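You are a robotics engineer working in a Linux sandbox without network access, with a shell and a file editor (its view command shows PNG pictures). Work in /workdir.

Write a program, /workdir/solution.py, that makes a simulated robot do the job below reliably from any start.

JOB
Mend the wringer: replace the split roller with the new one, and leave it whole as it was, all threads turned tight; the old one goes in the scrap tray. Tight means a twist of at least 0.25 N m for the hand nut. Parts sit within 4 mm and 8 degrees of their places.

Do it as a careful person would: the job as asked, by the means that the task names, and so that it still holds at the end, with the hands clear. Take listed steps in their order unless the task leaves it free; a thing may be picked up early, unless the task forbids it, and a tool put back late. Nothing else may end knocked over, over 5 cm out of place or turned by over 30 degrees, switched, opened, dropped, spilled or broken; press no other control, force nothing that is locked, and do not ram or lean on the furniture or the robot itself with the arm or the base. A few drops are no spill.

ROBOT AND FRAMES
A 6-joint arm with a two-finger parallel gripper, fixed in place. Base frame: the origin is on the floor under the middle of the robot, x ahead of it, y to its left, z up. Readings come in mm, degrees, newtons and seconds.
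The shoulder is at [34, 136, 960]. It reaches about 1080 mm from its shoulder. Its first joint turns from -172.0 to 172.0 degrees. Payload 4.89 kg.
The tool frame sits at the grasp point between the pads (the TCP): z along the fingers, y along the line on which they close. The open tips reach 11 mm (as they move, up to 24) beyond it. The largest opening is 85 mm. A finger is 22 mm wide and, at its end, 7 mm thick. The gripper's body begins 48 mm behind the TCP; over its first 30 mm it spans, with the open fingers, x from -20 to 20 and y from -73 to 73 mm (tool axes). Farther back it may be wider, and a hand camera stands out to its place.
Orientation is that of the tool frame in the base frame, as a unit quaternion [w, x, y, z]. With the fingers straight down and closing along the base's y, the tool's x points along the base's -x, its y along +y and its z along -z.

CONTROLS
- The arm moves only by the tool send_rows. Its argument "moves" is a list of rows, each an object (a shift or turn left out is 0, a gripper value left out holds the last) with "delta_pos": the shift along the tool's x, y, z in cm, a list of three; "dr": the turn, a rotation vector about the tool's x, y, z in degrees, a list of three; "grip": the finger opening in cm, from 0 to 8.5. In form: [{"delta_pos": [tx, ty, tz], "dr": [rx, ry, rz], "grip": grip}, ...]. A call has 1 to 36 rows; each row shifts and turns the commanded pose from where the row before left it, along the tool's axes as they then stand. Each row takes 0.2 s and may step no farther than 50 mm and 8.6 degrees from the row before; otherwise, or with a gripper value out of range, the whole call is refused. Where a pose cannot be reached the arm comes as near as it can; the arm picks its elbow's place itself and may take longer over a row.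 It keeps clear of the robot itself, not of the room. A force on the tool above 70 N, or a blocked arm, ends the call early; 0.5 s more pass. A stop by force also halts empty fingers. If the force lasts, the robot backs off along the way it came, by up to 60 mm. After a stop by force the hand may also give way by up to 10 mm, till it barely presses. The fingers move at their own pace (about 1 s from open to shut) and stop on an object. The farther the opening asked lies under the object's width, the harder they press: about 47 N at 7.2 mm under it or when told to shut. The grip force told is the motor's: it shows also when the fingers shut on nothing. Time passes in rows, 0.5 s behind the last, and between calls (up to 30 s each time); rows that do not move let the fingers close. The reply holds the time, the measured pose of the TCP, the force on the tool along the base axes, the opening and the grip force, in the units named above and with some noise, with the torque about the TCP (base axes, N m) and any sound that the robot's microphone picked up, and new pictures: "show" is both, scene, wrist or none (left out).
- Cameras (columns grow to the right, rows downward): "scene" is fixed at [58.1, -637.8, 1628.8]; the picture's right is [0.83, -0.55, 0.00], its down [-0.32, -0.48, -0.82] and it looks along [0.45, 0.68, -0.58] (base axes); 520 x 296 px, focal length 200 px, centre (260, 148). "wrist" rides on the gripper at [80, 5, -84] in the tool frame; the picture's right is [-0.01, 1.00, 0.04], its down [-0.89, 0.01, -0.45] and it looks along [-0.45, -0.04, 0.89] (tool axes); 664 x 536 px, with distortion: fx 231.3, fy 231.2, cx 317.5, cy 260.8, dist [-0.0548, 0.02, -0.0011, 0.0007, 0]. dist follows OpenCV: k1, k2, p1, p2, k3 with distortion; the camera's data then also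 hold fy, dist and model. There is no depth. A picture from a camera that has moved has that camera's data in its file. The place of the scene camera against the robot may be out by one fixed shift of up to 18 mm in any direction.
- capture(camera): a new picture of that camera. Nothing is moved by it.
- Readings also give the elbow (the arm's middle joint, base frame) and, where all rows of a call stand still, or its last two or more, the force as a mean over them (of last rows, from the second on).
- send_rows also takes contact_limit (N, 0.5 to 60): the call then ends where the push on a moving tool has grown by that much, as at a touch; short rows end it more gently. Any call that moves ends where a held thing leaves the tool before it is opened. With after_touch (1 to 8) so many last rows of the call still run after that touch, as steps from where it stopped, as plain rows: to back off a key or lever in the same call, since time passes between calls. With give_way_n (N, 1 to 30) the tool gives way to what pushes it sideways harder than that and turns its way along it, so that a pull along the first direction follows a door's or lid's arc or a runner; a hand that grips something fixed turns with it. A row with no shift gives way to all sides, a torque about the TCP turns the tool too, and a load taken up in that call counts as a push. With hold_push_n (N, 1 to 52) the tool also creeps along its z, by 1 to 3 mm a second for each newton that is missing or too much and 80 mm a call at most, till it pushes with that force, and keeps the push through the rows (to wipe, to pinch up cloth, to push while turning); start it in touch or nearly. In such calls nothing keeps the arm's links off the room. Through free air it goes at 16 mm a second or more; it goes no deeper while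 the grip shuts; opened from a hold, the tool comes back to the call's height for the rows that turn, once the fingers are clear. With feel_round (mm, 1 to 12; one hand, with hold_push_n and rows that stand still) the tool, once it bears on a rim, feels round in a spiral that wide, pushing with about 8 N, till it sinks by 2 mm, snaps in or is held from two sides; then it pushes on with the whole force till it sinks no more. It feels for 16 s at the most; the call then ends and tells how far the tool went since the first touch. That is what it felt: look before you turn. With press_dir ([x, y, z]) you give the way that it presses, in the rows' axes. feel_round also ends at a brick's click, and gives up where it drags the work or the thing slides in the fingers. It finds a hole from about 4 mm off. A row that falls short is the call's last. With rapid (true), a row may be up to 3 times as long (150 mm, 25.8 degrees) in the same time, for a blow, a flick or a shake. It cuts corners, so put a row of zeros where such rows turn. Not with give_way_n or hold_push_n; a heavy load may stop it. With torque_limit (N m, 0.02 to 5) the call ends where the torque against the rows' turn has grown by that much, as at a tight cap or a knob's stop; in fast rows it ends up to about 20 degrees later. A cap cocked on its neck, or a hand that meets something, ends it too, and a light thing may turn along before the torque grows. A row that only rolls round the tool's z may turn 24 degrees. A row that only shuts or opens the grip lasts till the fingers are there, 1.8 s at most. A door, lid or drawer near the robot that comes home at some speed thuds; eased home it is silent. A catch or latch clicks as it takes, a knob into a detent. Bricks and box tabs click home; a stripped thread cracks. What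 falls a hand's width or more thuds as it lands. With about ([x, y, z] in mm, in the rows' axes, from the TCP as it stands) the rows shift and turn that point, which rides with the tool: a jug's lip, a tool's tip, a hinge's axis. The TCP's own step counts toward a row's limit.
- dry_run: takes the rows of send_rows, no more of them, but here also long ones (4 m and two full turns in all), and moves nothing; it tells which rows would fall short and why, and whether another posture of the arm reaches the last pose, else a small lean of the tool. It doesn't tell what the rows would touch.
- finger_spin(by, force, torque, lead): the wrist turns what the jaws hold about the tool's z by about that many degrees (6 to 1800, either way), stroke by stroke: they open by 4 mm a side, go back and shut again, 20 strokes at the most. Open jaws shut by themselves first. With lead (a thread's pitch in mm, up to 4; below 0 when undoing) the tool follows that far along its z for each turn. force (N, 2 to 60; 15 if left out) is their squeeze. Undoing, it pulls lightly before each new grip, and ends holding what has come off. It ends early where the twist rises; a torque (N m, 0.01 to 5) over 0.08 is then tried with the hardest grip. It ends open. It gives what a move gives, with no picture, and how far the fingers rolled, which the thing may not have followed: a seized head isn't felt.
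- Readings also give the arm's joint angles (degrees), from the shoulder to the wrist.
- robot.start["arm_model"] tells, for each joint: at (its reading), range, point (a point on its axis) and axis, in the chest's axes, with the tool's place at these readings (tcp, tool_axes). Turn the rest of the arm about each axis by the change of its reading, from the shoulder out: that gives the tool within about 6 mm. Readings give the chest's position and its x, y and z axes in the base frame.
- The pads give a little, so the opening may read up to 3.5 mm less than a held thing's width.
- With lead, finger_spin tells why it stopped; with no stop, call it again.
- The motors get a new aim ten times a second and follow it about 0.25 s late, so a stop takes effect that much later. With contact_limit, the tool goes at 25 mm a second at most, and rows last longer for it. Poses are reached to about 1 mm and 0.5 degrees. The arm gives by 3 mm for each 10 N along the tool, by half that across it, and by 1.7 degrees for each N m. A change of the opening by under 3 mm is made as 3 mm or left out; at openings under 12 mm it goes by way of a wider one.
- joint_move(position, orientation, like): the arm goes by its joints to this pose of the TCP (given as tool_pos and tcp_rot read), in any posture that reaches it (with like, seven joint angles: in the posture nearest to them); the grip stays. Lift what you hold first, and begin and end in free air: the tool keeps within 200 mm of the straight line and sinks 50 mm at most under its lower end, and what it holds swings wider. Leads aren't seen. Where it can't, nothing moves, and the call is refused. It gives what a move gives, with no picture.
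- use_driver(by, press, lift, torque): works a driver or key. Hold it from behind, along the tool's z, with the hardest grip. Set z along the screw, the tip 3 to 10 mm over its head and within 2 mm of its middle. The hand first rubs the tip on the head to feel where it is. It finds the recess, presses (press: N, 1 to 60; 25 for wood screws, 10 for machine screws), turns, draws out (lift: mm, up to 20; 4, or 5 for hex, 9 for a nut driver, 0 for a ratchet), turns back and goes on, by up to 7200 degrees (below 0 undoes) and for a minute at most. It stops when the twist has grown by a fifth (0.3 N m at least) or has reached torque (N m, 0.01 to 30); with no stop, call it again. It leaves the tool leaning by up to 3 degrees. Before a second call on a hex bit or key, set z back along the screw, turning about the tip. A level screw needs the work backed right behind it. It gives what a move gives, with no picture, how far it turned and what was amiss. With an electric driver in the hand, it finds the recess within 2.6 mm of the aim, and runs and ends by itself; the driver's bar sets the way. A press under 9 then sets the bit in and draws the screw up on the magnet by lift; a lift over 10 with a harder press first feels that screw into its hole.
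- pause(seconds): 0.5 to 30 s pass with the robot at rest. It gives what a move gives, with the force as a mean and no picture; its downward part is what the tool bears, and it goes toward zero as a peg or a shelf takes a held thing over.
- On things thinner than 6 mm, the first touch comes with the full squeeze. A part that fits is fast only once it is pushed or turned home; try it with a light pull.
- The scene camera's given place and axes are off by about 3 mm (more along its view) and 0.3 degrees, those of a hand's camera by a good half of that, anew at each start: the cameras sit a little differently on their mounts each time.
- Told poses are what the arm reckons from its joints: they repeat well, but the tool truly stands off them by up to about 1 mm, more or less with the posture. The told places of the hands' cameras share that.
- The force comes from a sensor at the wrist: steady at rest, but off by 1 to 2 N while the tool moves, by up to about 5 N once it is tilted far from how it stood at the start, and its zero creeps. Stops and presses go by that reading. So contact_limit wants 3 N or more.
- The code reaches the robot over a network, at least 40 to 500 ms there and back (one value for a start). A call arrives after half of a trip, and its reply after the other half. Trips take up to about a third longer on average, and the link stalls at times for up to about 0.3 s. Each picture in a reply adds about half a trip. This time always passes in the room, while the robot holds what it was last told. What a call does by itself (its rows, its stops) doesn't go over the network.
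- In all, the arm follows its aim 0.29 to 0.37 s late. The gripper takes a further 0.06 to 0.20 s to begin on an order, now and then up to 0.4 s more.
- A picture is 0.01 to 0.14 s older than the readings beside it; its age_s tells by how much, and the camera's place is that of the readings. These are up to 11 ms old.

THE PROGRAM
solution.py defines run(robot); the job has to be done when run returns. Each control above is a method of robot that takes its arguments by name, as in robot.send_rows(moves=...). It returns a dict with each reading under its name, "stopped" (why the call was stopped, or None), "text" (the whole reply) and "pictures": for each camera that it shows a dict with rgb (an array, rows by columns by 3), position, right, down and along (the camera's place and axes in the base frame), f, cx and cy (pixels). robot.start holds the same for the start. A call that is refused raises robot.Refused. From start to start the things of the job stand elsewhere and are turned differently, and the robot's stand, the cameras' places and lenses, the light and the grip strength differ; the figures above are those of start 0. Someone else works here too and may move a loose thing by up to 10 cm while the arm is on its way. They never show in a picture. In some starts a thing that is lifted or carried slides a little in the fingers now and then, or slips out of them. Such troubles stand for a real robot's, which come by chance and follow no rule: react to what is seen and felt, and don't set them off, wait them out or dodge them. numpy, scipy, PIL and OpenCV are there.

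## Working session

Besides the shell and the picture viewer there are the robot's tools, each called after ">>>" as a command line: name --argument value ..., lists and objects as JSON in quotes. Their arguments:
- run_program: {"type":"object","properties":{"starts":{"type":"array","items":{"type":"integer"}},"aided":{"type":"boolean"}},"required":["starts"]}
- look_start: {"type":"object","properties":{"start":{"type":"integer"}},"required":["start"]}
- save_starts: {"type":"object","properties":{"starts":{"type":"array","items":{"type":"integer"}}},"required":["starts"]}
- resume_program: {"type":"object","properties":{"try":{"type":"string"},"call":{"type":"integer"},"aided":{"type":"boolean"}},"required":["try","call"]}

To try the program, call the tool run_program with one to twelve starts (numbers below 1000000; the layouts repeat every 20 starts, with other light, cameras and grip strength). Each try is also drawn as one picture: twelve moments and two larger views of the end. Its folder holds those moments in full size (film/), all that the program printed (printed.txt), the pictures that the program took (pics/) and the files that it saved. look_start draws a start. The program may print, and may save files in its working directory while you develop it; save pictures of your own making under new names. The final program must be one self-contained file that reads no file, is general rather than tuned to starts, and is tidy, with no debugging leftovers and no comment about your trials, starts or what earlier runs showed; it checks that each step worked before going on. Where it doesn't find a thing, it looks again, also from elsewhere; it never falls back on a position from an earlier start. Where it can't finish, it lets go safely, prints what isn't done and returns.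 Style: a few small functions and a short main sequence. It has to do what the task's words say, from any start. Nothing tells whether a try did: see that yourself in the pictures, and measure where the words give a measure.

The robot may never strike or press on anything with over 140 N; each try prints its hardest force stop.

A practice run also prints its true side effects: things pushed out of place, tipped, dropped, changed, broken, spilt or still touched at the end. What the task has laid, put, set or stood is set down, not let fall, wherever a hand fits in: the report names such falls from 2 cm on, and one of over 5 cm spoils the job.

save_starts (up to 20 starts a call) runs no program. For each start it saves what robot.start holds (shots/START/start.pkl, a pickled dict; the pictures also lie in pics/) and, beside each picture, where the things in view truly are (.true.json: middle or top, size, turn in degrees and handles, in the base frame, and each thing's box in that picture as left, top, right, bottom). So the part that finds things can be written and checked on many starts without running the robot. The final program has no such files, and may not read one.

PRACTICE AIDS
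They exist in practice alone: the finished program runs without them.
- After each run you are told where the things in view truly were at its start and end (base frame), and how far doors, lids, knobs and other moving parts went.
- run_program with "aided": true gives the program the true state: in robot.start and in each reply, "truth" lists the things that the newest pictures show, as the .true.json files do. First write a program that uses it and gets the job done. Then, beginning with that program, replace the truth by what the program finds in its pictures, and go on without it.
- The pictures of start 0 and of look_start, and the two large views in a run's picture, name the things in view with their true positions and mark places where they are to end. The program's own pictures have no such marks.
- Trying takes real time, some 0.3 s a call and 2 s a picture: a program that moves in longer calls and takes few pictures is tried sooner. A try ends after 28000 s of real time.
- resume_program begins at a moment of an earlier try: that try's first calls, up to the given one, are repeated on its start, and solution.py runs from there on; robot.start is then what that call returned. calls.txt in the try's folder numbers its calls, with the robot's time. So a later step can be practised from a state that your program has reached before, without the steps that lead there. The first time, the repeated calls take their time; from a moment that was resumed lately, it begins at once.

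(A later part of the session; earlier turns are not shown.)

View /workdir/v/all_scene.png

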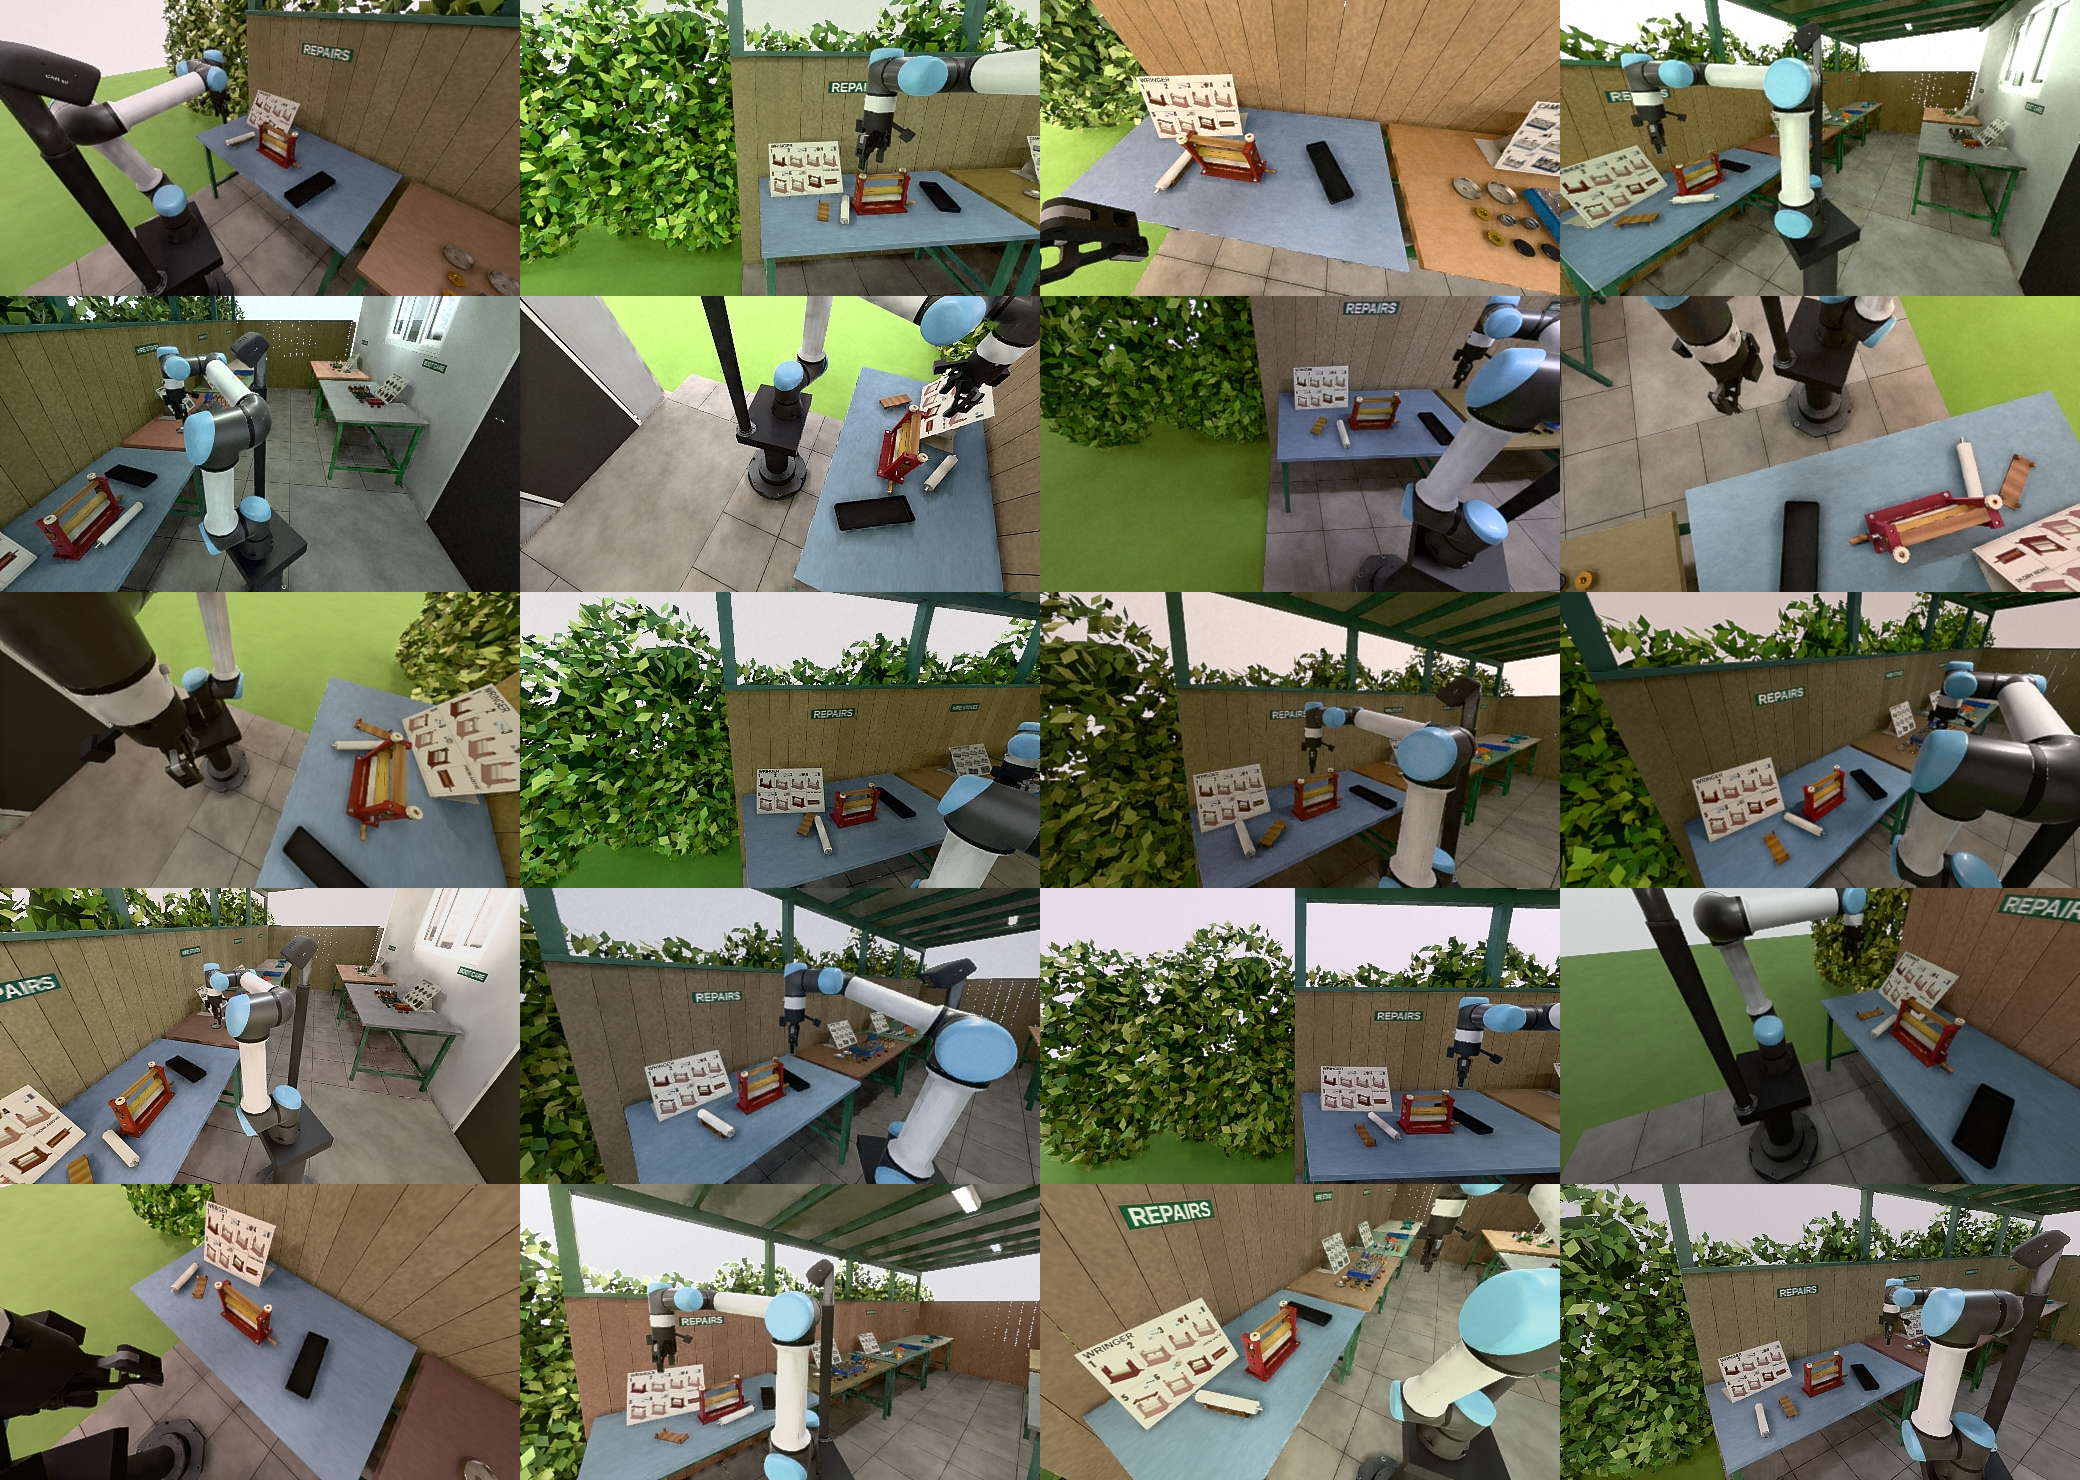

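View /workdir/v/all_wrist.png

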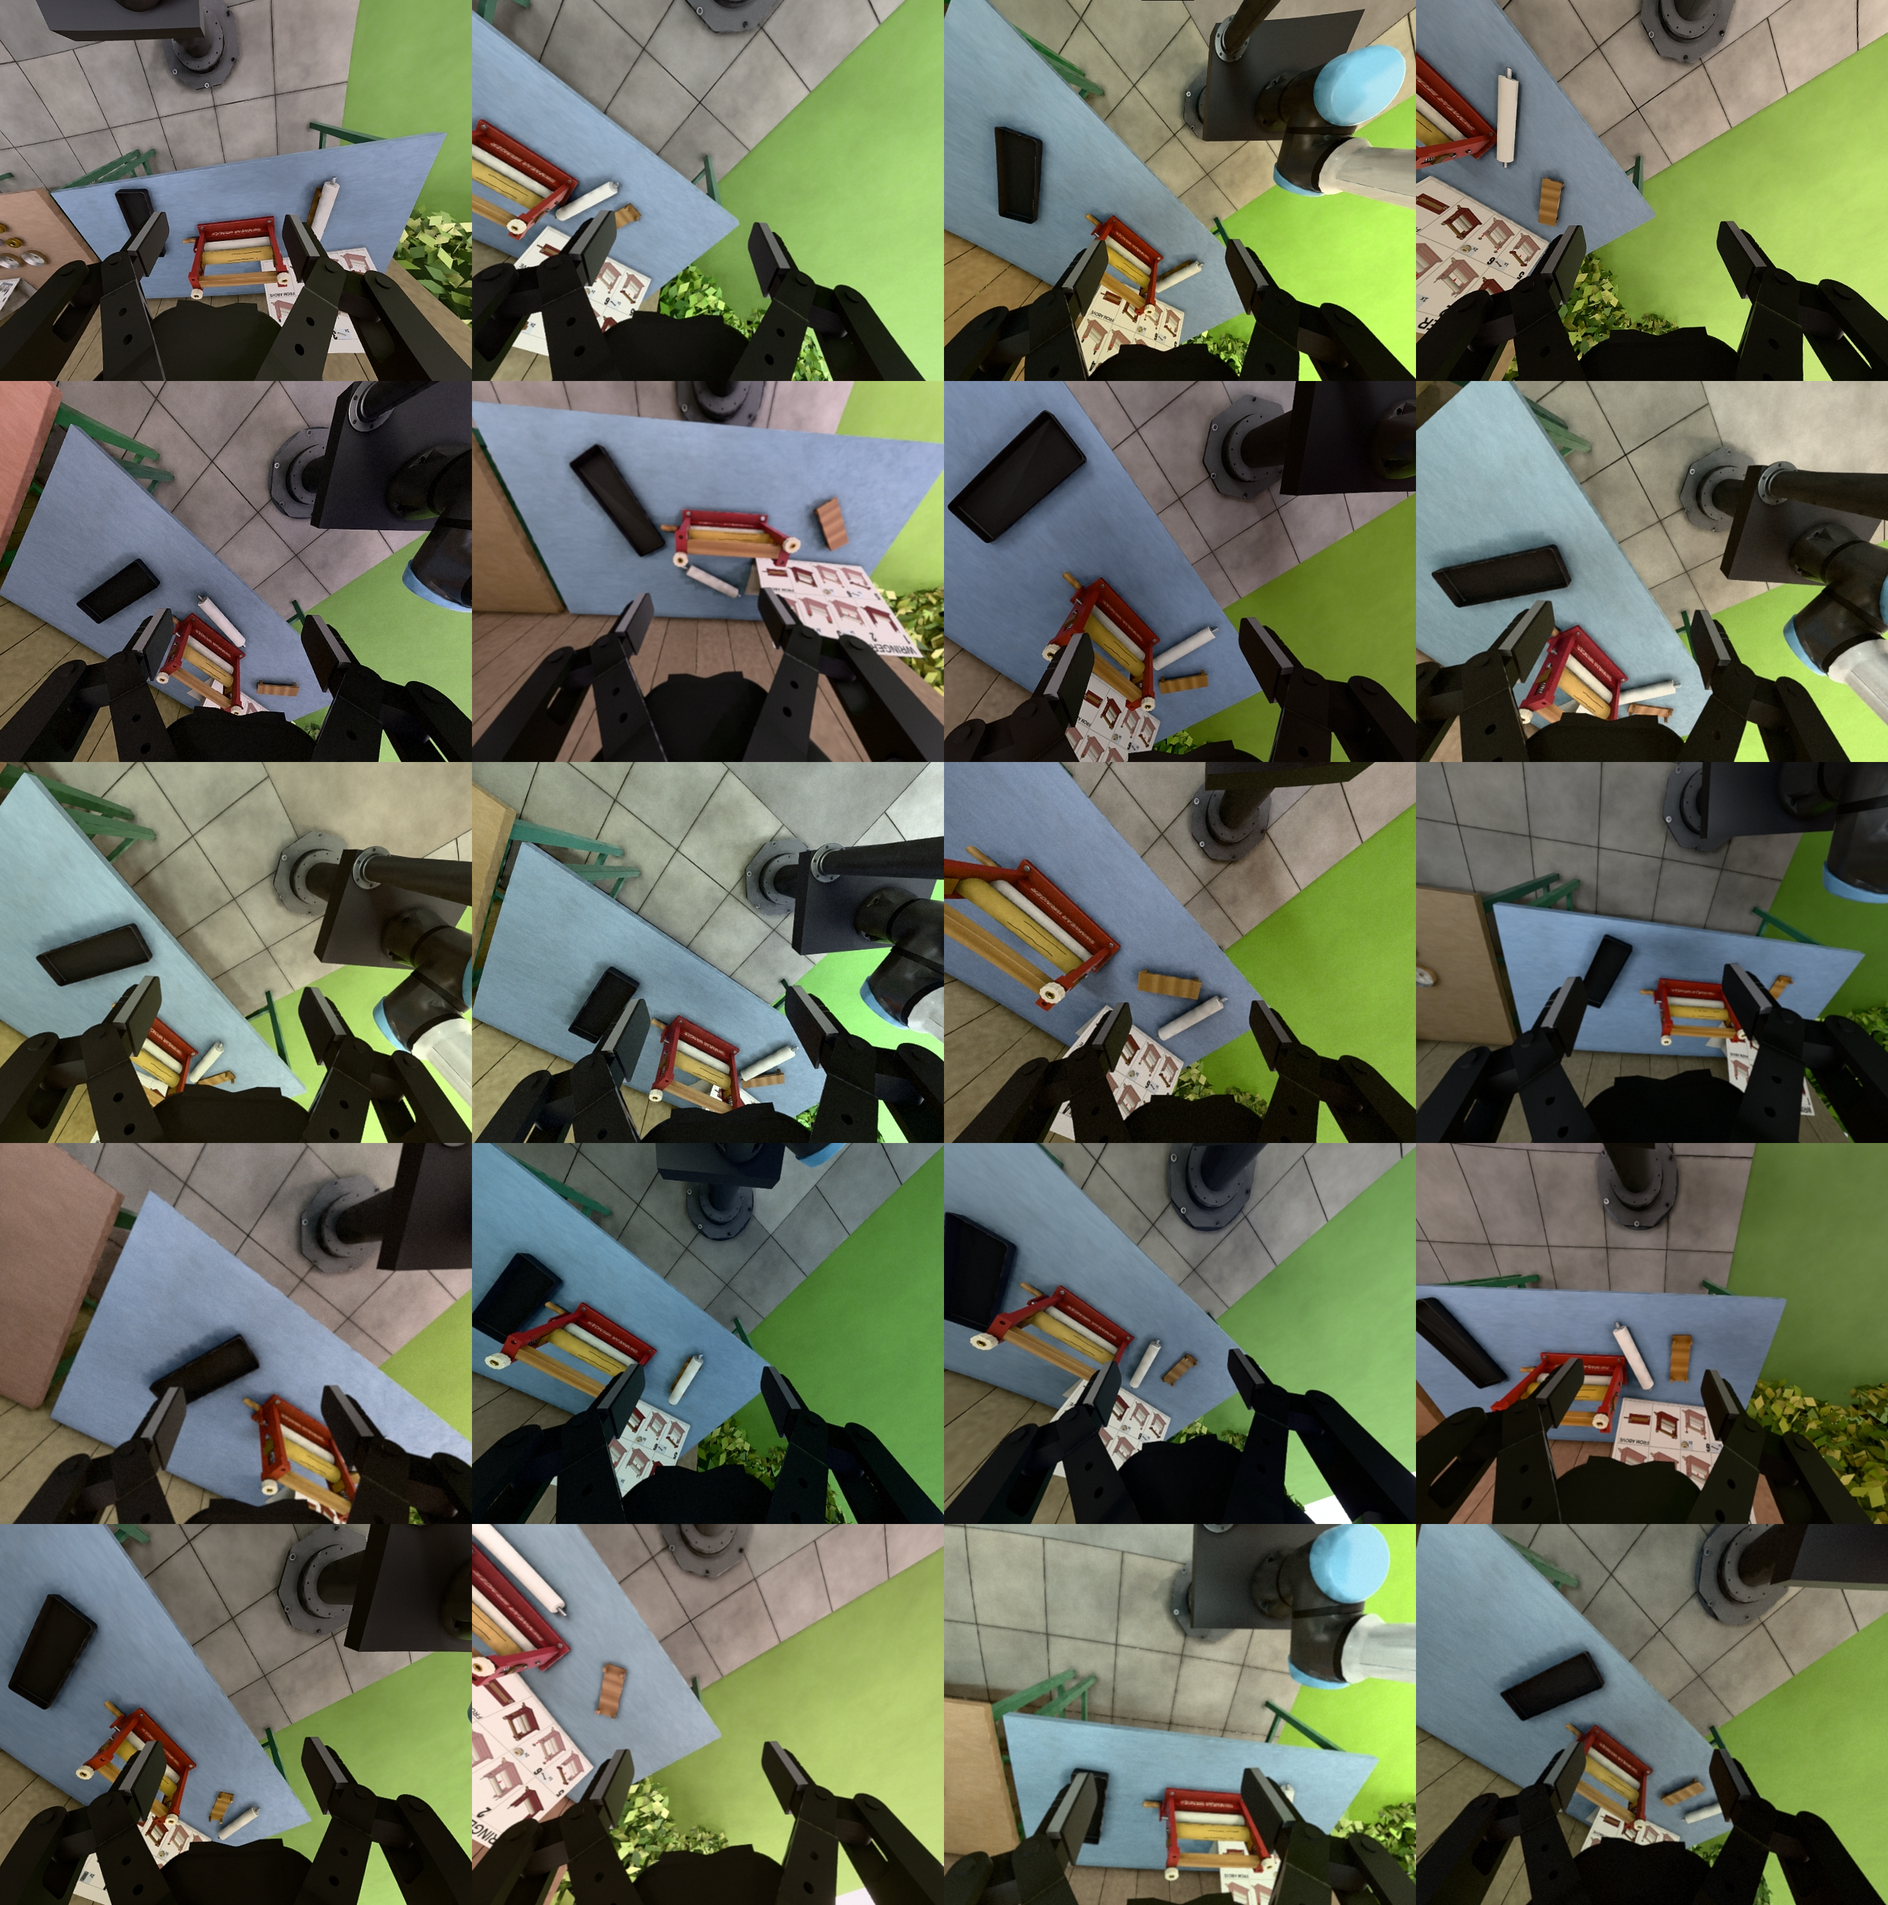

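```bash
cd /workdir && cat > base.py <<'E'
import numpy as np, cv2, pickle
from scipy.spatial.transform import Rotation as Rot

def rot_of(r):
    w,x,y,z=r['tcp_rot']; return Rot.from_quat([x,y,z,w]).as_matrix()
def down(yaw):
    """tool down, tool x along yaw (deg)"""
    a=np.radians(yaw); x=np.array([np.cos(a),np.sin(a),0]); z=np.array([0,0,-1.])
    return np.column_stack([x,np.cross(z,x),z])
class Arm:
    def __init__(s,robot):
        s.robot=robot; s.take(robot.start)
    def take(s,r):
        s.r=r; s.p=np.array(r['tool_pos'],float); s.R=rot_of(r); return r
    def rows(s,p,R,step=45,turn=8,grip=None):
        R=s.R if R is None else R
        rv=Rot.from_matrix(s.R.T@R).as_rotvec(degrees=True); d=np.array(p)-s.p
        n=max(1,int(np.ceil(max(np.linalg.norm(d)/step,np.linalg.norm(rv)/turn))))
        out=[];C=s.R.copy();dR=Rot.from_rotvec(rv/n,degrees=True).as_matrix()
        for i in range(n):
            row={'delta_pos':list(C.T@d/n/10),'dr':list(rv/n)}
            if grip is not None: row['grip']=grip/10
            out.append(row);C=C@dR
        return out
    def go(s,p,R=None,step=45,grip=None,**kw):
        rows=s.rows(p,R,step,grip=grip)
        for i in range(0,len(rows),36):
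            r=s.take(s.robot.send_rows(moves=rows[i:i+36],**kw))
            if r['stopped']: print('stopped',r['stopped']);break
        return r
    def grip(s,w):
        return s.take(s.robot.send_rows(moves=[{'grip':w/10}]))
    def shot(s):
        return s.robot.capture(camera='wrist')
E
cat > e1.py <<'E'
def run(robot):
    a=Arm(robot)
    T=robot.start['truth']; print(T)
    T=T['things'] if isinstance(T,dict) and 'things' in T else T
    bar=[t for t in T if t['name']=='top bar'][0]
    c=np.array(bar['centre']); yaw=bar['yaw']
    u=np.array([np.cos(np.radians(yaw)),np.sin(np.radians(yaw)),0]); v=np.array([-u[1],u[0],0]); Z=np.array([0,0,1.])
    R0=down(yaw-90)
    def tilt(R,d): return R@Rot.from_euler('y',-d,degrees=True).as_matrix()
    def view(p,R):
        r=a.go(p,R); print(np.round(a.p-p,1), r['text'])
        r=a.shot(); print(r.keys(), r['text'])
    view(c-v*100+Z*130,R0)
    view(c+Z*100,tilt(R0,-20))
    view(c+Z*60+u*124,tilt(R0,0))
    view(c+Z*60-u*124,tilt(R0,0))
    view(c+Z*60-u*124-v*100,tilt(R0,0))
    view(c-Z*60-u*124-v*90,tilt(R0,40))
    view(c-Z*60-v*120,tilt(R0,40))
    view(c-Z*60+u*124-v*90,tilt(R0,40))
    view(c+u*230-v*90,tilt(R0,0))
    view(c+u*200-Z*50,tilt(down(yaw),40))
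    view(c+u*230+Z*150,tilt(R0,0))
    view(c-u*250+Z*150-v*50,tilt(R0,0))
    view(c-u*270-Z*30+v*20,tilt(R0,30))
E
cat base.py e1.py > solution.py
```

```text
(no output)
```

>>> run_program --starts '[0]' --aided true

```text
start 0: the program ran to its end; ended at 30 s after 26 calls; force stops 0; side effects: none; picture: runs/002_start0/film.png
truly, at the start (base frame, mm): new roller middle [656.0, 513.0, 806.0], turned 0.0 degrees; bearing block middle [748.0, 346.0, 920.0], turned -80.0 degrees; bearing block middle [789.0, 101.0, 920.0], turned -80.0 degrees; pressure spring middle [789.0, 101.0, 949.0], turned -80.0 degrees; top bar middle [768.0, 223.0, 975.0], turned -80.0 degrees; hand nut middle [723.0, 342.0, 995.0], turned 120.0 degrees; hand nut middle [814.0, 105.0, 993.0], turned -80.0 degrees; split roller middle [768.0, 223.0, 891.0], turned -80.0 degrees; wring scrap top [740.0, -140.0, 781.0], turned -88.0 degrees
truly, at the end (base frame, mm): new roller middle [656.0, 513.0, 806.0], turned 0.0 degrees; bearing block middle [748.0, 346.0, 920.0], turned -80.0 degrees; pressure spring middle [748.0, 346.0, 949.0], turned -80.0 degrees; top bar middle [768.0, 223.0, 975.0], turned -80.0 degrees; split roller middle [768.0, 223.0, 891.0], turned -80.0 degrees; wring scrap top [740.0, -140.0, 781.0], turned -88.0 degrees; roller cradle middle [656.0, 513.0, 791.0], turned -90.0 degrees; leaflet middle [983.0, 561.0, 909.0], turned -78.0 degrees; wringer crank middle [770.0, 211.0, 846.0], turned to 0.0 degrees (shut 0.0, open 360.0)
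truly, parts that move: wringer crank turns from 0 (shut) to 360 (open) degrees: 0 at the start, 0 to 0 on the way, 0 at the end
975.9]
tcp_rot: [0.002, -0.089, 0.996, 0.001]
wrist_force: [0.0, 0.5, -0.5]
ft_torque: [-0.08, -0.01, -0.01]
width: 85.3
grasp_force: 0.0
joint angles: [-13.4, 24.3, 0.0, 85.1, 109.5, 89.8, -23.5]
elbow: [232.0, -33.9, 1346.9]
joints allow a turn about the tool's z of: [190.0, -150.0]
chest position: [-0.0, -0.1, 960.0]
chest axes: [[1.0, -0.0001, 0.0], [0.0001, 1.0, 0.0], [0.0, 0.0, 1.0]]
dict_keys(['stopped', 'text', 'taken', 'truth', 'pictures']) taken
[ 0.5 -0.9 -0.1] time_s: 20.9
tool_pos: [803.2, 25.1, 924.9]
tcp_rot: [-0.218, 0.718, -0.607, -0.26]
wrist_force: [-0.2, 1.0, -1.9]
ft_torque: [0.11, -0.01, -0.03]
width: 85.3
grasp_force: 0.1
joint angles: [-19.3, 44.9, 0.0, 61.8, 84.8, 56.0, -125.6]
elbow: [344.9, -93.1, 1261.1]
joints allow a turn about the tool's z of: [300.0, -50.0]
chest position: [-0.0, -0.1, 960.0]
chest axes: [[1.0, 0.0, 0.0], [0.0, 1.0, 0.0], [0.0, 0.0, 1.0]]
dict_keys(['stopped', 'text', 'taken', 'truth', 'pictures']) taken
[-0.2 -0.1 -0.3] time_s: 24.5
tool_pos: [807.7, -3.6, 1124.7]
tcp_rot: [0.002, -0.088, 0.996, -0.001]
wrist_force: [-0.2, 0.1, -0.5]
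ft_torque: [-0.01, -0.03, -0.01]
width: 85.3
grasp_force: 0.0
joint angles: [-10.6, 35.7, 0.0, 45.3, 81.2, 90.0, -20.7]
elbow: [305.0, -39.0, 1304.8]
joints allow a turn about the tool's z of: [190.0, -150.0]
chest position: [-0.0, -0.1, 960.0]
chest axes: [[1.0, 0.0, 0.0], [0.0, 1.0, 0.0], [0.0, 0.0, 1.0]]
dict_keys(['stopped', 'text', 'taken', 'truth', 'pictures']) taken
[ 0.5 -0.1  1.5] time_s: 27.7
tool_pos: [675.8, 460.4, 1126.5]
tcp_rot: [-0.001, -0.088, 0.996, -0.001]
wrist_force: [0.3, -0.2, -0.8]
ft_torque: [0.05, 0.05, -0.01]
width: 85.3
grasp_force: 0.1
joint angles: [26.7, 40.4, 0.0, 37.1, 77.3, 90.0, 16.7]
elbow: [303.0, 130.1, 1284.0]
joints allow a turn about the tool's z of: [150.0, -190.0]
chest position: [-0.0, 0.0, 960.0]
chest axes: [[1.0, 0.0002, 0.0], [-0.0002, 1.0, -0.0001], [0.0, 0.0001, 1.0]]
dict_keys(['stopped', 'text', 'taken', 'truth', 'pictures']) taken
[-0.4  0.   0.6] time_s: 29.8
tool_pos: [740.4, 492.4, 945.6]
tcp_rot: [0.254, -0.083, 0.963, 0.023]
wrist_force: [0.6, 0.4, 0.4]
ft_torque: [-0.09, 0.04, -0.03]
width: 85.3
grasp_force: 0.1
joint angles: [29.4, 41.4, 0.0, 74.4, 144.0, 99.4, 17.3]
elbow: [300.9, 143.9, 1279.0]
joints allow a turn about the tool's z of: [150.0, -190.0]
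chest position: [-0.0, -0.1, 960.0]
chest axes: [[1.0, 0.0, 0.0], [0.0, 1.0, 0.0], [0.0, 0.0, 1.0]]
dict_keys(['stopped', 'text', 'taken', 'truth', 'pictures']) taken
```

```bash
cd /workdir && ls runs/002_start0 runs/002_start0/pics | head -70; cat runs/002_start0/calls.txt | cut -c1-200 | head -8; grep -E "^\[|stopped" runs/002_start0/printed.txt | cut -c1-200
cat > mont.py <<'E'
import sys,cv2,numpy as np,glob
def mont(files,out,n=3,scale=1.0,crop=None):
    ims=[]
    for f in files:
        im=cv2.imread(f) if isinstance(f,str) else f
        if crop: im=im[crop[1]:crop[3],crop[0]:crop[2]]
        im=cv2.resize(im,None,fx=scale,fy=scale,interpolation=cv2.INTER_CUBIC if scale>1 else cv2.INTER_AREA)
        if isinstance(f,str): cv2.putText(im,'/'.join(f.split('/')[1::2])[:-4],(3,14),0,0.45,(0,255,255),1)
        ims.append(im)
    h=max(i.shape[0] for i in ims);w=max(i.shape[1] for i in ims)
    ims=[cv2.copyMakeBorder(i,0,h-i.shape[0],0,w-i.shape[1],0) for i in ims]
    while len(ims)%n: ims.append(np.zeros_like(ims[0]))
    cv2.imwrite(out,np.vstack([np.hstack(ims[i:i+n]) for i in range(0,len(ims),n)]))
if __name__=='__main__':
    out,n,sc=sys.argv[1],int(sys.argv[2]),float(sys.argv[3])
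    crop=None;fs=sys.argv[4:]
    if ',' in fs[0]: crop=list(map(int,fs[0].split(',')));fs=fs[1:]
    mont(fs,out,n,sc,crop)
E
python3 mont.py v/a.png 3 1 $(ls runs/002_start0/pics/*wrist.png | tail -13 | head -6); python3 mont.py v/b.png 3 1 $(ls runs/002_start0/pics/*wrist.png | tail -7)
```

```text
runs/002_start0:
calls.txt
film
film.png
pics
printed.txt
solution.py

runs/002_start0/pics:
000_scene.json
000_scene.png
000_wrist.json
000_wrist.png
002_wrist.json
002_wrist.png
004_wrist.json
004_wrist.png
007_wrist.json
007_wrist.png
009_wrist.json
009_wrist.png
011_wrist.json
011_wrist.png
014_wrist.json
014_wrist.png
016_wrist.json
016_wrist.png
018_wrist.json
018_wrist.png
021_wrist.json
021_wrist.png
023_wrist.json
023_wrist.png
026_wrist.json
026_wrist.png
028_wrist.json
028_wrist.png
031_wrist.json
031_wrist.png
1 2.2 s send_rows
2 2.3 s capture
3 3.9 s send_rows
4 4.0 s capture
5 5.6 s send_rows
6 5.8 s capture
7 8.1 s send_rows
8 8.3 s capture
[{'name': 'new roller', 'centre': [656.0, 513.0, 806.0], 'size': [279.0, 42.0, 42.0], 'yaw': 0.0, 'tilt': 2, 'foot_top_z': [784.0, 827.0]}, {'name': 'bearing block', 'centre': [748.0, 346.0, 920.0], '
[-0.6 -0.2 -0.1] time_s: 2.2
dict_keys(['stopped', 'text', 'taken', 'truth', 'pictures']) taken
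[-0.1  0.7  0.3] time_s: 3.9
dict_keys(['stopped', 'text', 'taken', 'truth', 'pictures']) taken
[0.5 0.  0.8] time_s: 5.6
dict_keys(['stopped', 'text', 'taken', 'truth', 'pictures']) taken
[ 0.8 -0.1 -1.1] time_s: 8.1
dict_keys(['stopped', 'text', 'taken', 'truth', 'pictures']) taken
[0.2 0.3 0.2] time_s: 9.8
dict_keys(['stopped', 'text', 'taken', 'truth', 'pictures']) taken
[-0.2  0.2  0. ] time_s: 12.0
dict_keys(['stopped', 'text', 'taken', 'truth', 'pictures']) taken
[-0.5  0.6  0.5] time_s: 13.6
dict_keys(['stopped', 'text', 'taken', 'truth', 'pictures']) taken
[ 0.1 -1.1 -0.9] time_s: 15.2
dict_keys(['stopped', 'text', 'taken', 'truth', 'pictures']) taken
[-0.4  0.8  0.9] time_s: 17.3
dict_keys(['stopped', 'text', 'taken', 'truth', 'pictures']) taken
[ 0.5 -0.9 -0.1] time_s: 20.9
dict_keys(['stopped', 'text', 'taken', 'truth', 'pictures']) taken
[-0.2 -0.1 -0.3] time_s: 24.5
dict_keys(['stopped', 'text', 'taken', 'truth', 'pictures']) taken
[ 0.5 -0.1  1.5] time_s: 27.7
dict_keys(['stopped', 'text', 'taken', 'truth', 'pictures']) taken
[-0.4  0.   0.6] time_s: 29.8
dict_keys(['stopped', 'text', 'taken', 'truth', 'pictures']) taken
```

View /workdir/v/a.png

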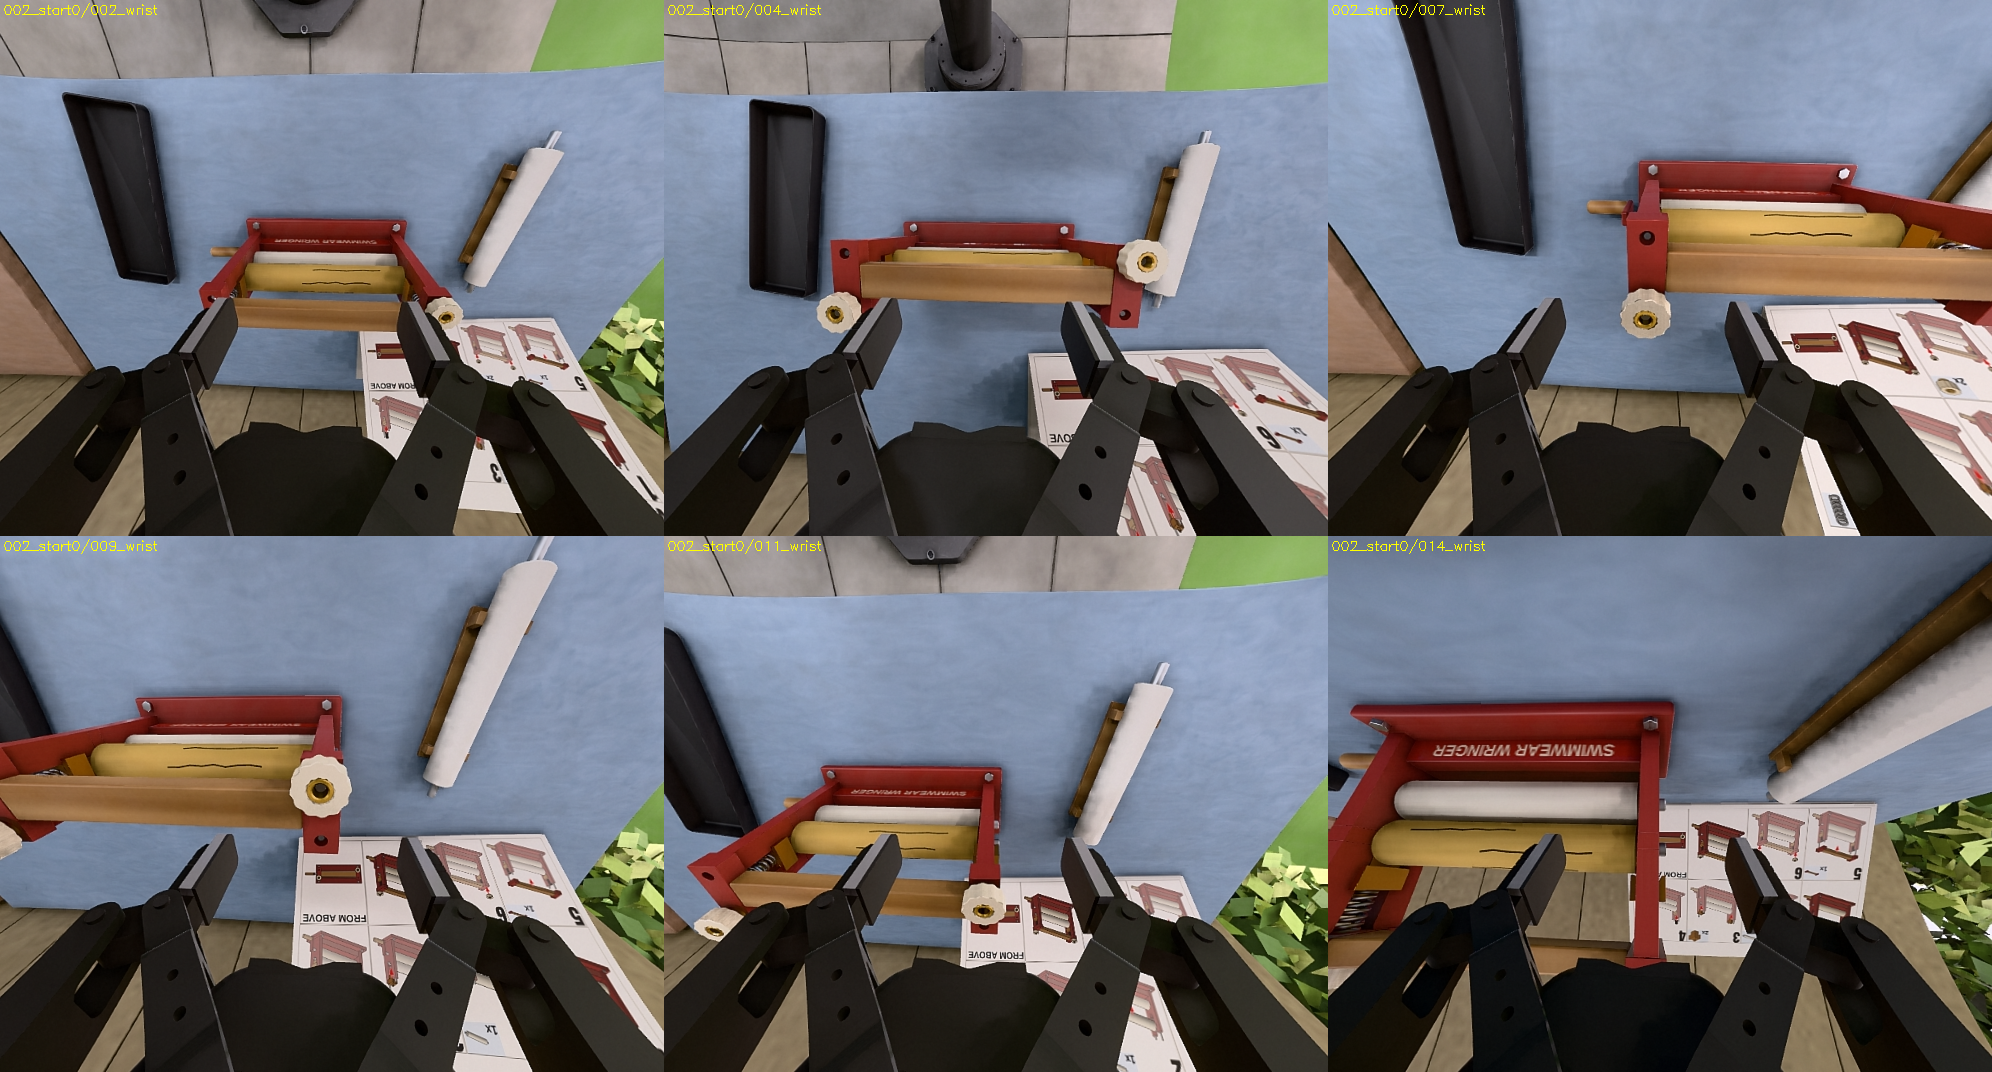

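View /workdir/v/b.png

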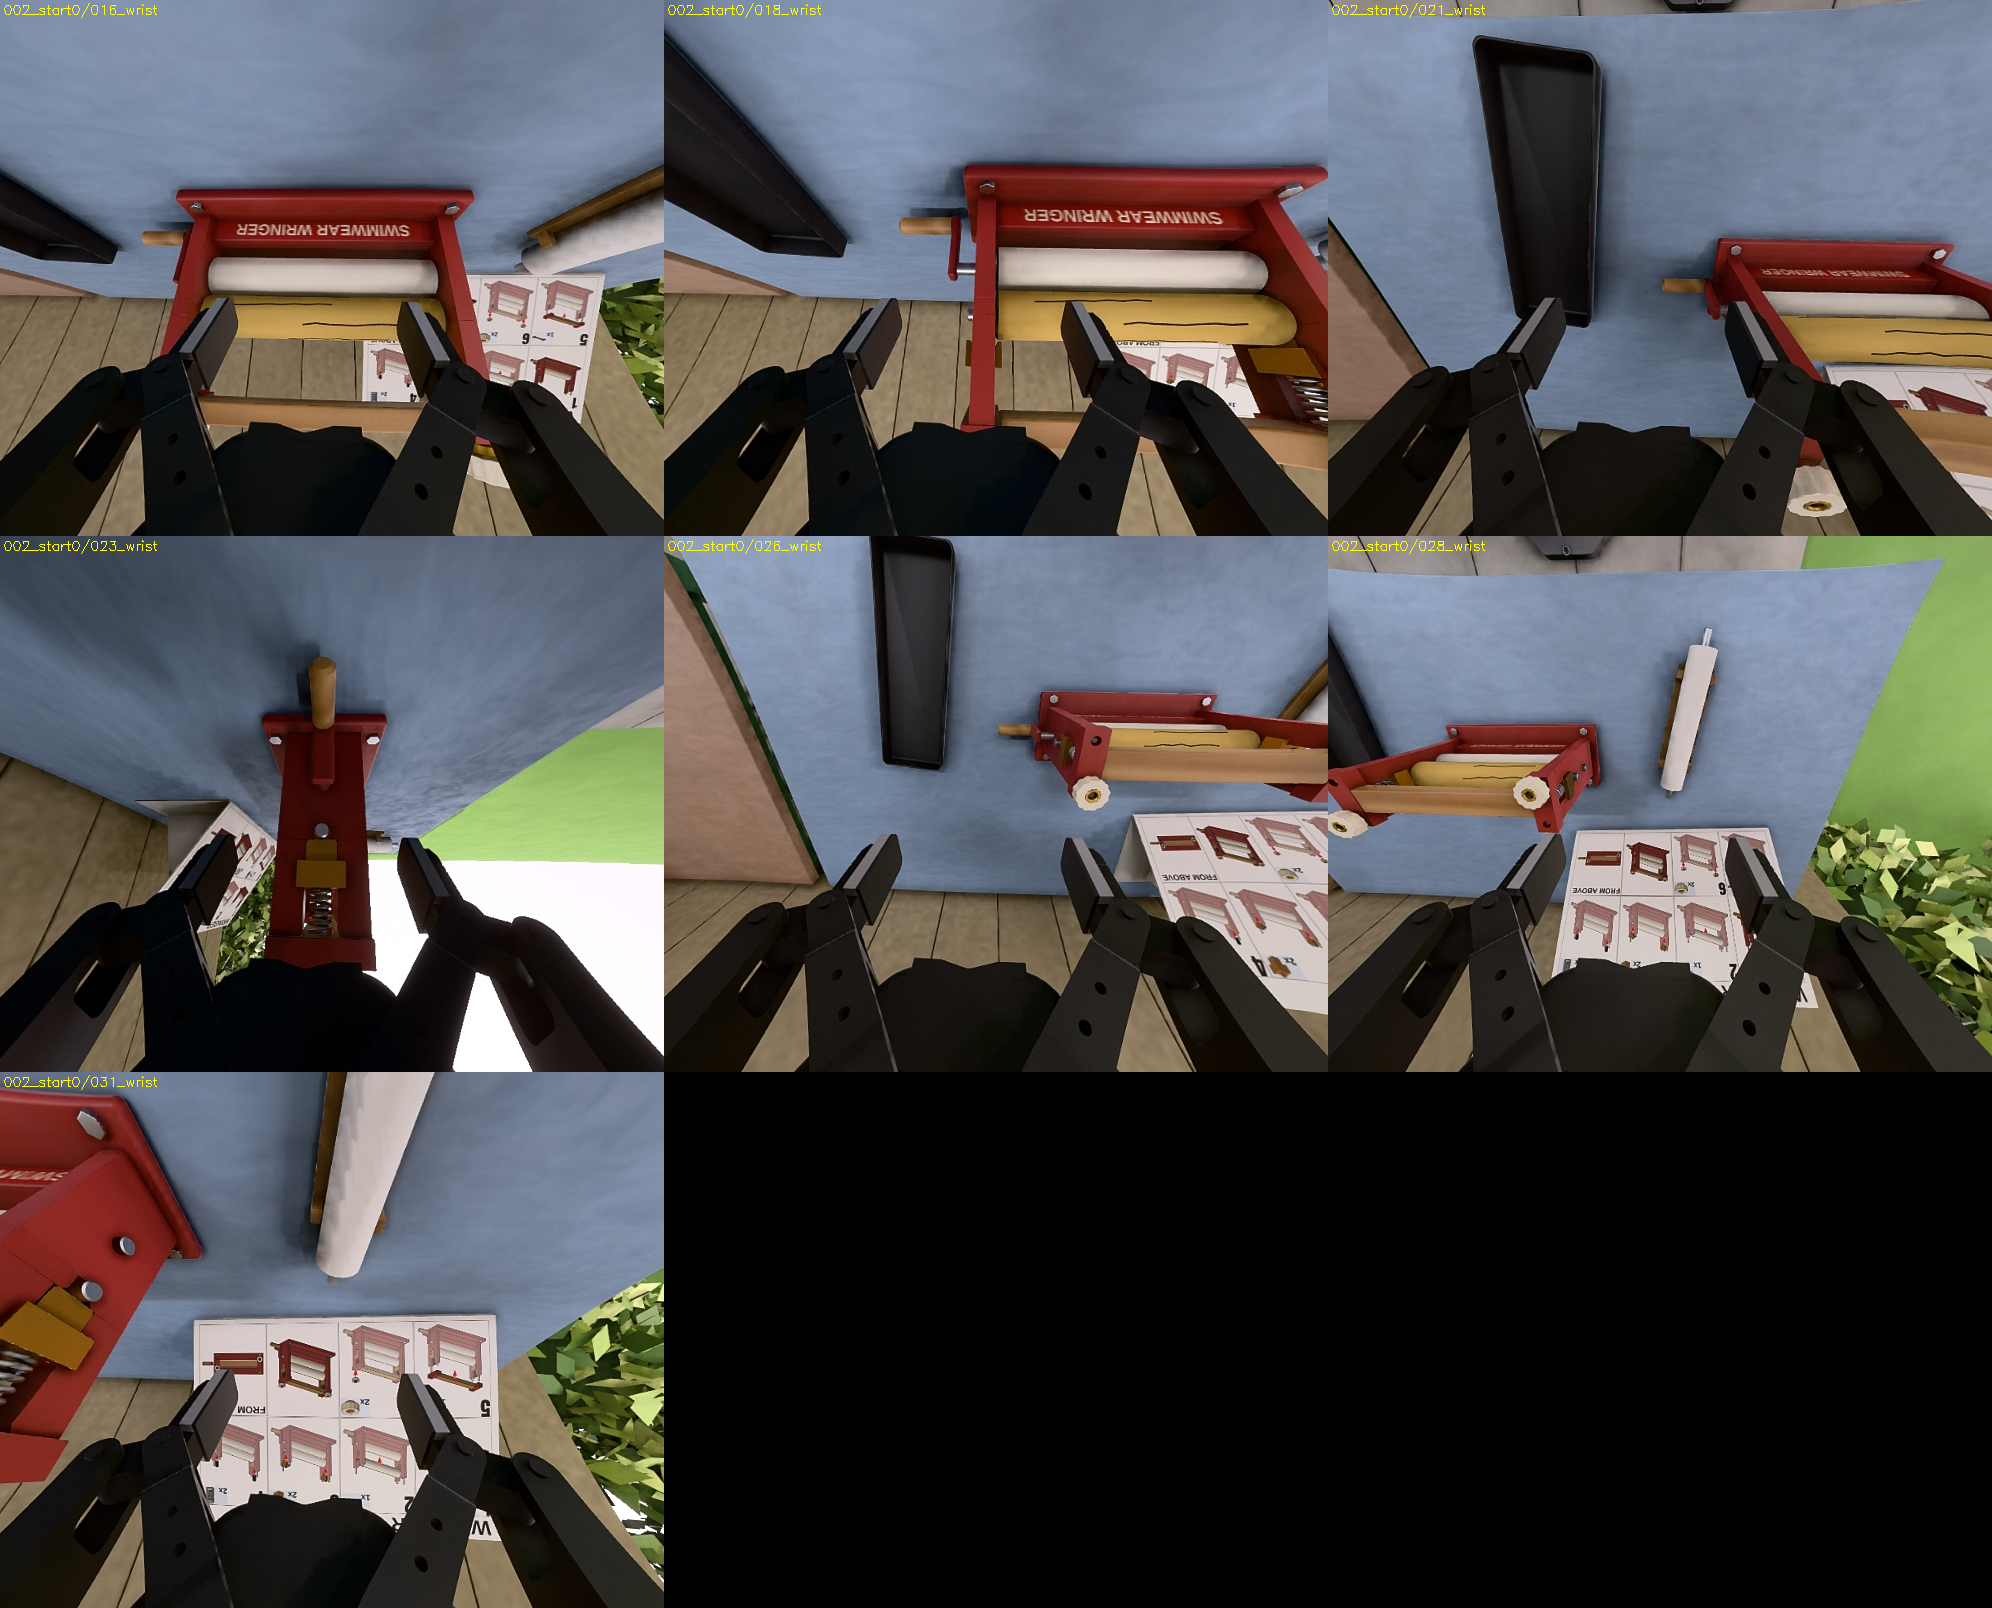

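```bash
cd /workdir && cat >> base.py <<'E'
def brief(r):
    skip=('tcp_rot','elbow','chest','joint angles','joints allow')
    return ' | '.join(l for l in r['text'].split('\n') if not l.startswith(skip))
def tr(r,name):
    return [(t['centre'],t['yaw'],t.get('tilt')) for t in r.get('truth',[]) if t['name']==name]
Z=np.array([0,0,1.])
def tilt(R,d): return R@Rot.from_euler('y',-d,degrees=True).as_matrix()
E
cat > e1.py <<'E'
def run(robot):
    a=Arm(robot)
    c=np.array([768.4,223.4,975]); yaw=-80.4
    u=np.array([np.cos(np.radians(yaw)),np.sin(np.radians(yaw)),0]); v=np.array([-u[1],u[0],0])
    R0=down(yaw-90)
    a.go([820,530,1050],tilt(R0,40))
    a.go([890,540,1010],tilt(R0,45)); a.shot()
    a.go([800,500,1070],R0)
    for k,n in enumerate(([723,342,995],[814,105,993])):
        n=np.array(n,float)
        a.go(n+Z*50,R0,grip=55); a.go(n+Z*16); r=a.go(n+Z*16); print(brief(r))
        for i in range(3):
            r=a.take(robot.finger_spin(by=-1080,lead=-2,force=30,torque=1.0)); print(brief(r),r['stopped'])
            print(tr(a.shot(),'hand nut'))
            if r['grasp_force']>3: break
        r=a.go(a.p+Z*40,contact_limit=15);print(brief(r)); print(tr(a.shot(),'hand nut'))
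        q=c-v*150+u*(k*100-50)
        a.go([q[0],q[1],a.p[2]],R0); a.go([q[0],q[1],830]); r=a.go([q[0],q[1],780],contact_limit=4);print(brief(r))
        a.grip(55); a.go(a.p+Z*40); print(tr(a.shot(),'hand nut')); a.go([q[0],q[1],1060])
    a.go(c+Z*70,R0,grip=85); a.shot()
E
cat base.py e1.py > solution.py
```

```text
(no output)
```

>>> run_program --starts '[0]' --aided true

```text
start 0: the program ran to its end; ended at 351 s after 40 calls; force stops 0; side effects: none; picture: runs/003_start0/film.png
truly, at the start (base frame, mm): new roller middle [656.0, 513.0, 806.0], turned 0.0 degrees; bearing block middle [748.0, 346.0, 920.0], turned -80.0 degrees; bearing block middle [789.0, 101.0, 920.0], turned -80.0 degrees; pressure spring middle [789.0, 101.0, 949.0], turned -80.0 degrees; top bar middle [768.0, 223.0, 975.0], turned -80.0 degrees; hand nut middle [723.0, 342.0, 995.0], turned 120.0 degrees; hand nut middle [814.0, 105.0, 993.0], turned -80.0 degrees; split roller middle [768.0, 223.0, 891.0], turned -80.0 degrees; wring scrap top [740.0, -140.0, 781.0], turned -88.0 degrees
truly, at the end (base frame, mm): new roller middle [656.0, 513.0, 806.0], turned 0.0 degrees; bearing block middle [748.0, 346.0, 920.0], turned -80.0 degrees; pressure spring middle [748.0, 346.0, 949.0], turned -80.0 degrees; bearing block middle [789.0, 101.0, 920.0], turned -80.0 degrees; pressure spring middle [789.0, 101.0, 949.0], turned -80.0 degrees; top bar middle [768.0, 223.0, 975.0], turned -80.0 degrees; hand nut middle [612.0, 248.0, 786.0], turned -64.0 degrees; hand nut middle [629.0, 149.0, 786.0], turned -79.0 degrees; split roller middle [768.0, 223.0, 891.0], turned -80.0 degrees; wring scrap top [740.0, -140.0, 781.0], turned -88.0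 degrees; wringer crank middle [770.0, 211.0, 846.0], turned to 0.0 degrees (shut 0.0, open 360.0); roller cradle middle [656.0, 513.0, 791.0], turned -90.0 degrees; leaflet middle [983.0, 561.0, 909.0], turned -78.0 degrees; scrap tray middle [740.0, -140.0, 792.0], turned -88.0 degrees
truly, parts that move: wringer crank turns from 0 (shut) to 360 (open) degrees: 0 at the start, 0 to 0 on the way, 0 at the end
s still held it has come off its thread and is still held
[([723.0, 343.0, 1005.0], 96.0, 1)]
time_s: 138.6 | tool_pos: [722.7, 342.4, 1064.1] | wrist_force: [0.1, 0.3, -0.2] | ft_torque: [-0.03, 0.0, -0.01] | width: 31.9 | grasp_force: 46.8
[([723.0, 343.0, 1046.0], 96.0, 1)]
stopped stopped in row 2: the force on the tool changed by as much as was asked; the commanded pose now lies on the row's line, as far along as the tool got
time_s: 147.8 | tool_pos: [612.3, 247.9, 804.7] | wrist_force: [1.0, 0.2, 1.4] | ft_torque: [0.0, 0.09, -0.01] | width: 31.9 | grasp_force: 46.9 | stopped in row 2: the force on the tool changed by as much as was asked; the commanded pose now lies on the row's line, as far along as the tool got
[([612.0, 248.0, 786.0], -64.0, 0)]
time_s: 156.2 | tool_pos: [815.0, 104.4, 1009.1] | wrist_force: [-0.2, -0.1, 0.2] | ft_torque: [0.03, -0.04, -0.01] | width: 54.8 | grasp_force: 0.1
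time_s: 230.7 | tool_pos: [814.0, 104.1, 1013.1] | wrist_force: [0.8, 0.3, 0.2] | mean force: [0.66, 0.42, 0.24] | ft_torque: [-0.03, 0.12, -0.01] | width: 48.4 | grasp_force: 0.1 | fingers rolled: -860.0 | strokes: 6 None
[([814.0, 105.0, 996.0], 59.0, 0)]
time_s: 297.8 | tool_pos: [813.4, 104.0, 1017.1] | wrist_force: [0.4, 0.3, 0.0] | mean force: [0.34, 0.42, -0.03] | ft_torque: [-0.04, 0.04, 0.0] | width: 48.7 | grasp_force: 0.0 | fingers rolled: -720.0 | strokes: 5 None
[([814.0, 105.0, 998.0], 59.0, 0)]
time_s: 333.0 | tool_pos: [813.7, 103.8, 1024.9] | wrist_force: [0.6, 0.1, -0.6] | ft_torque: [-0.01, 0.09, -0.02] | width: 32.8 | grasp_force: 47.1 | fingers rolled: -360.0 | strokes: 3 | stopped: it has come off its thread and is still held it has come off its thread and is still held
[([612.0, 248.0, 786.0], -64.0, 0), ([814.0, 104.0, 1006.0], 59.0, 2)]
time_s: 335.6 | tool_pos: [813.5, 103.7, 1064.7] | wrist_force: [0.7, 0.2, -0.8] | ft_torque: [-0.02, 0.08, -0.02] | width: 32.8 | grasp_force: 46.7
[([814.0, 104.0, 1046.0], 59.0, 2)]
stopped stopped in row 2: the force on the tool changed by as much as was asked; the commanded pose now lies on the row's line, as far along as the tool got
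time_s: 344.4 | tool_pos: [629.7, 149.0, 805.4] | wrist_force: [0.2, 0.4, 1.1] | ft_torque: [-0.01, -0.02, 0.0] | width: 32.8 | grasp_force: 46.5 | stopped in row 2: the force on the tool changed by as much as was asked; the commanded pose now lies on the row's line, as far along as the tool got
[([612.0, 248.0, 786.0], -64.0, 0), ([629.0, 149.0, 786.0], -79.0, 0)]
```

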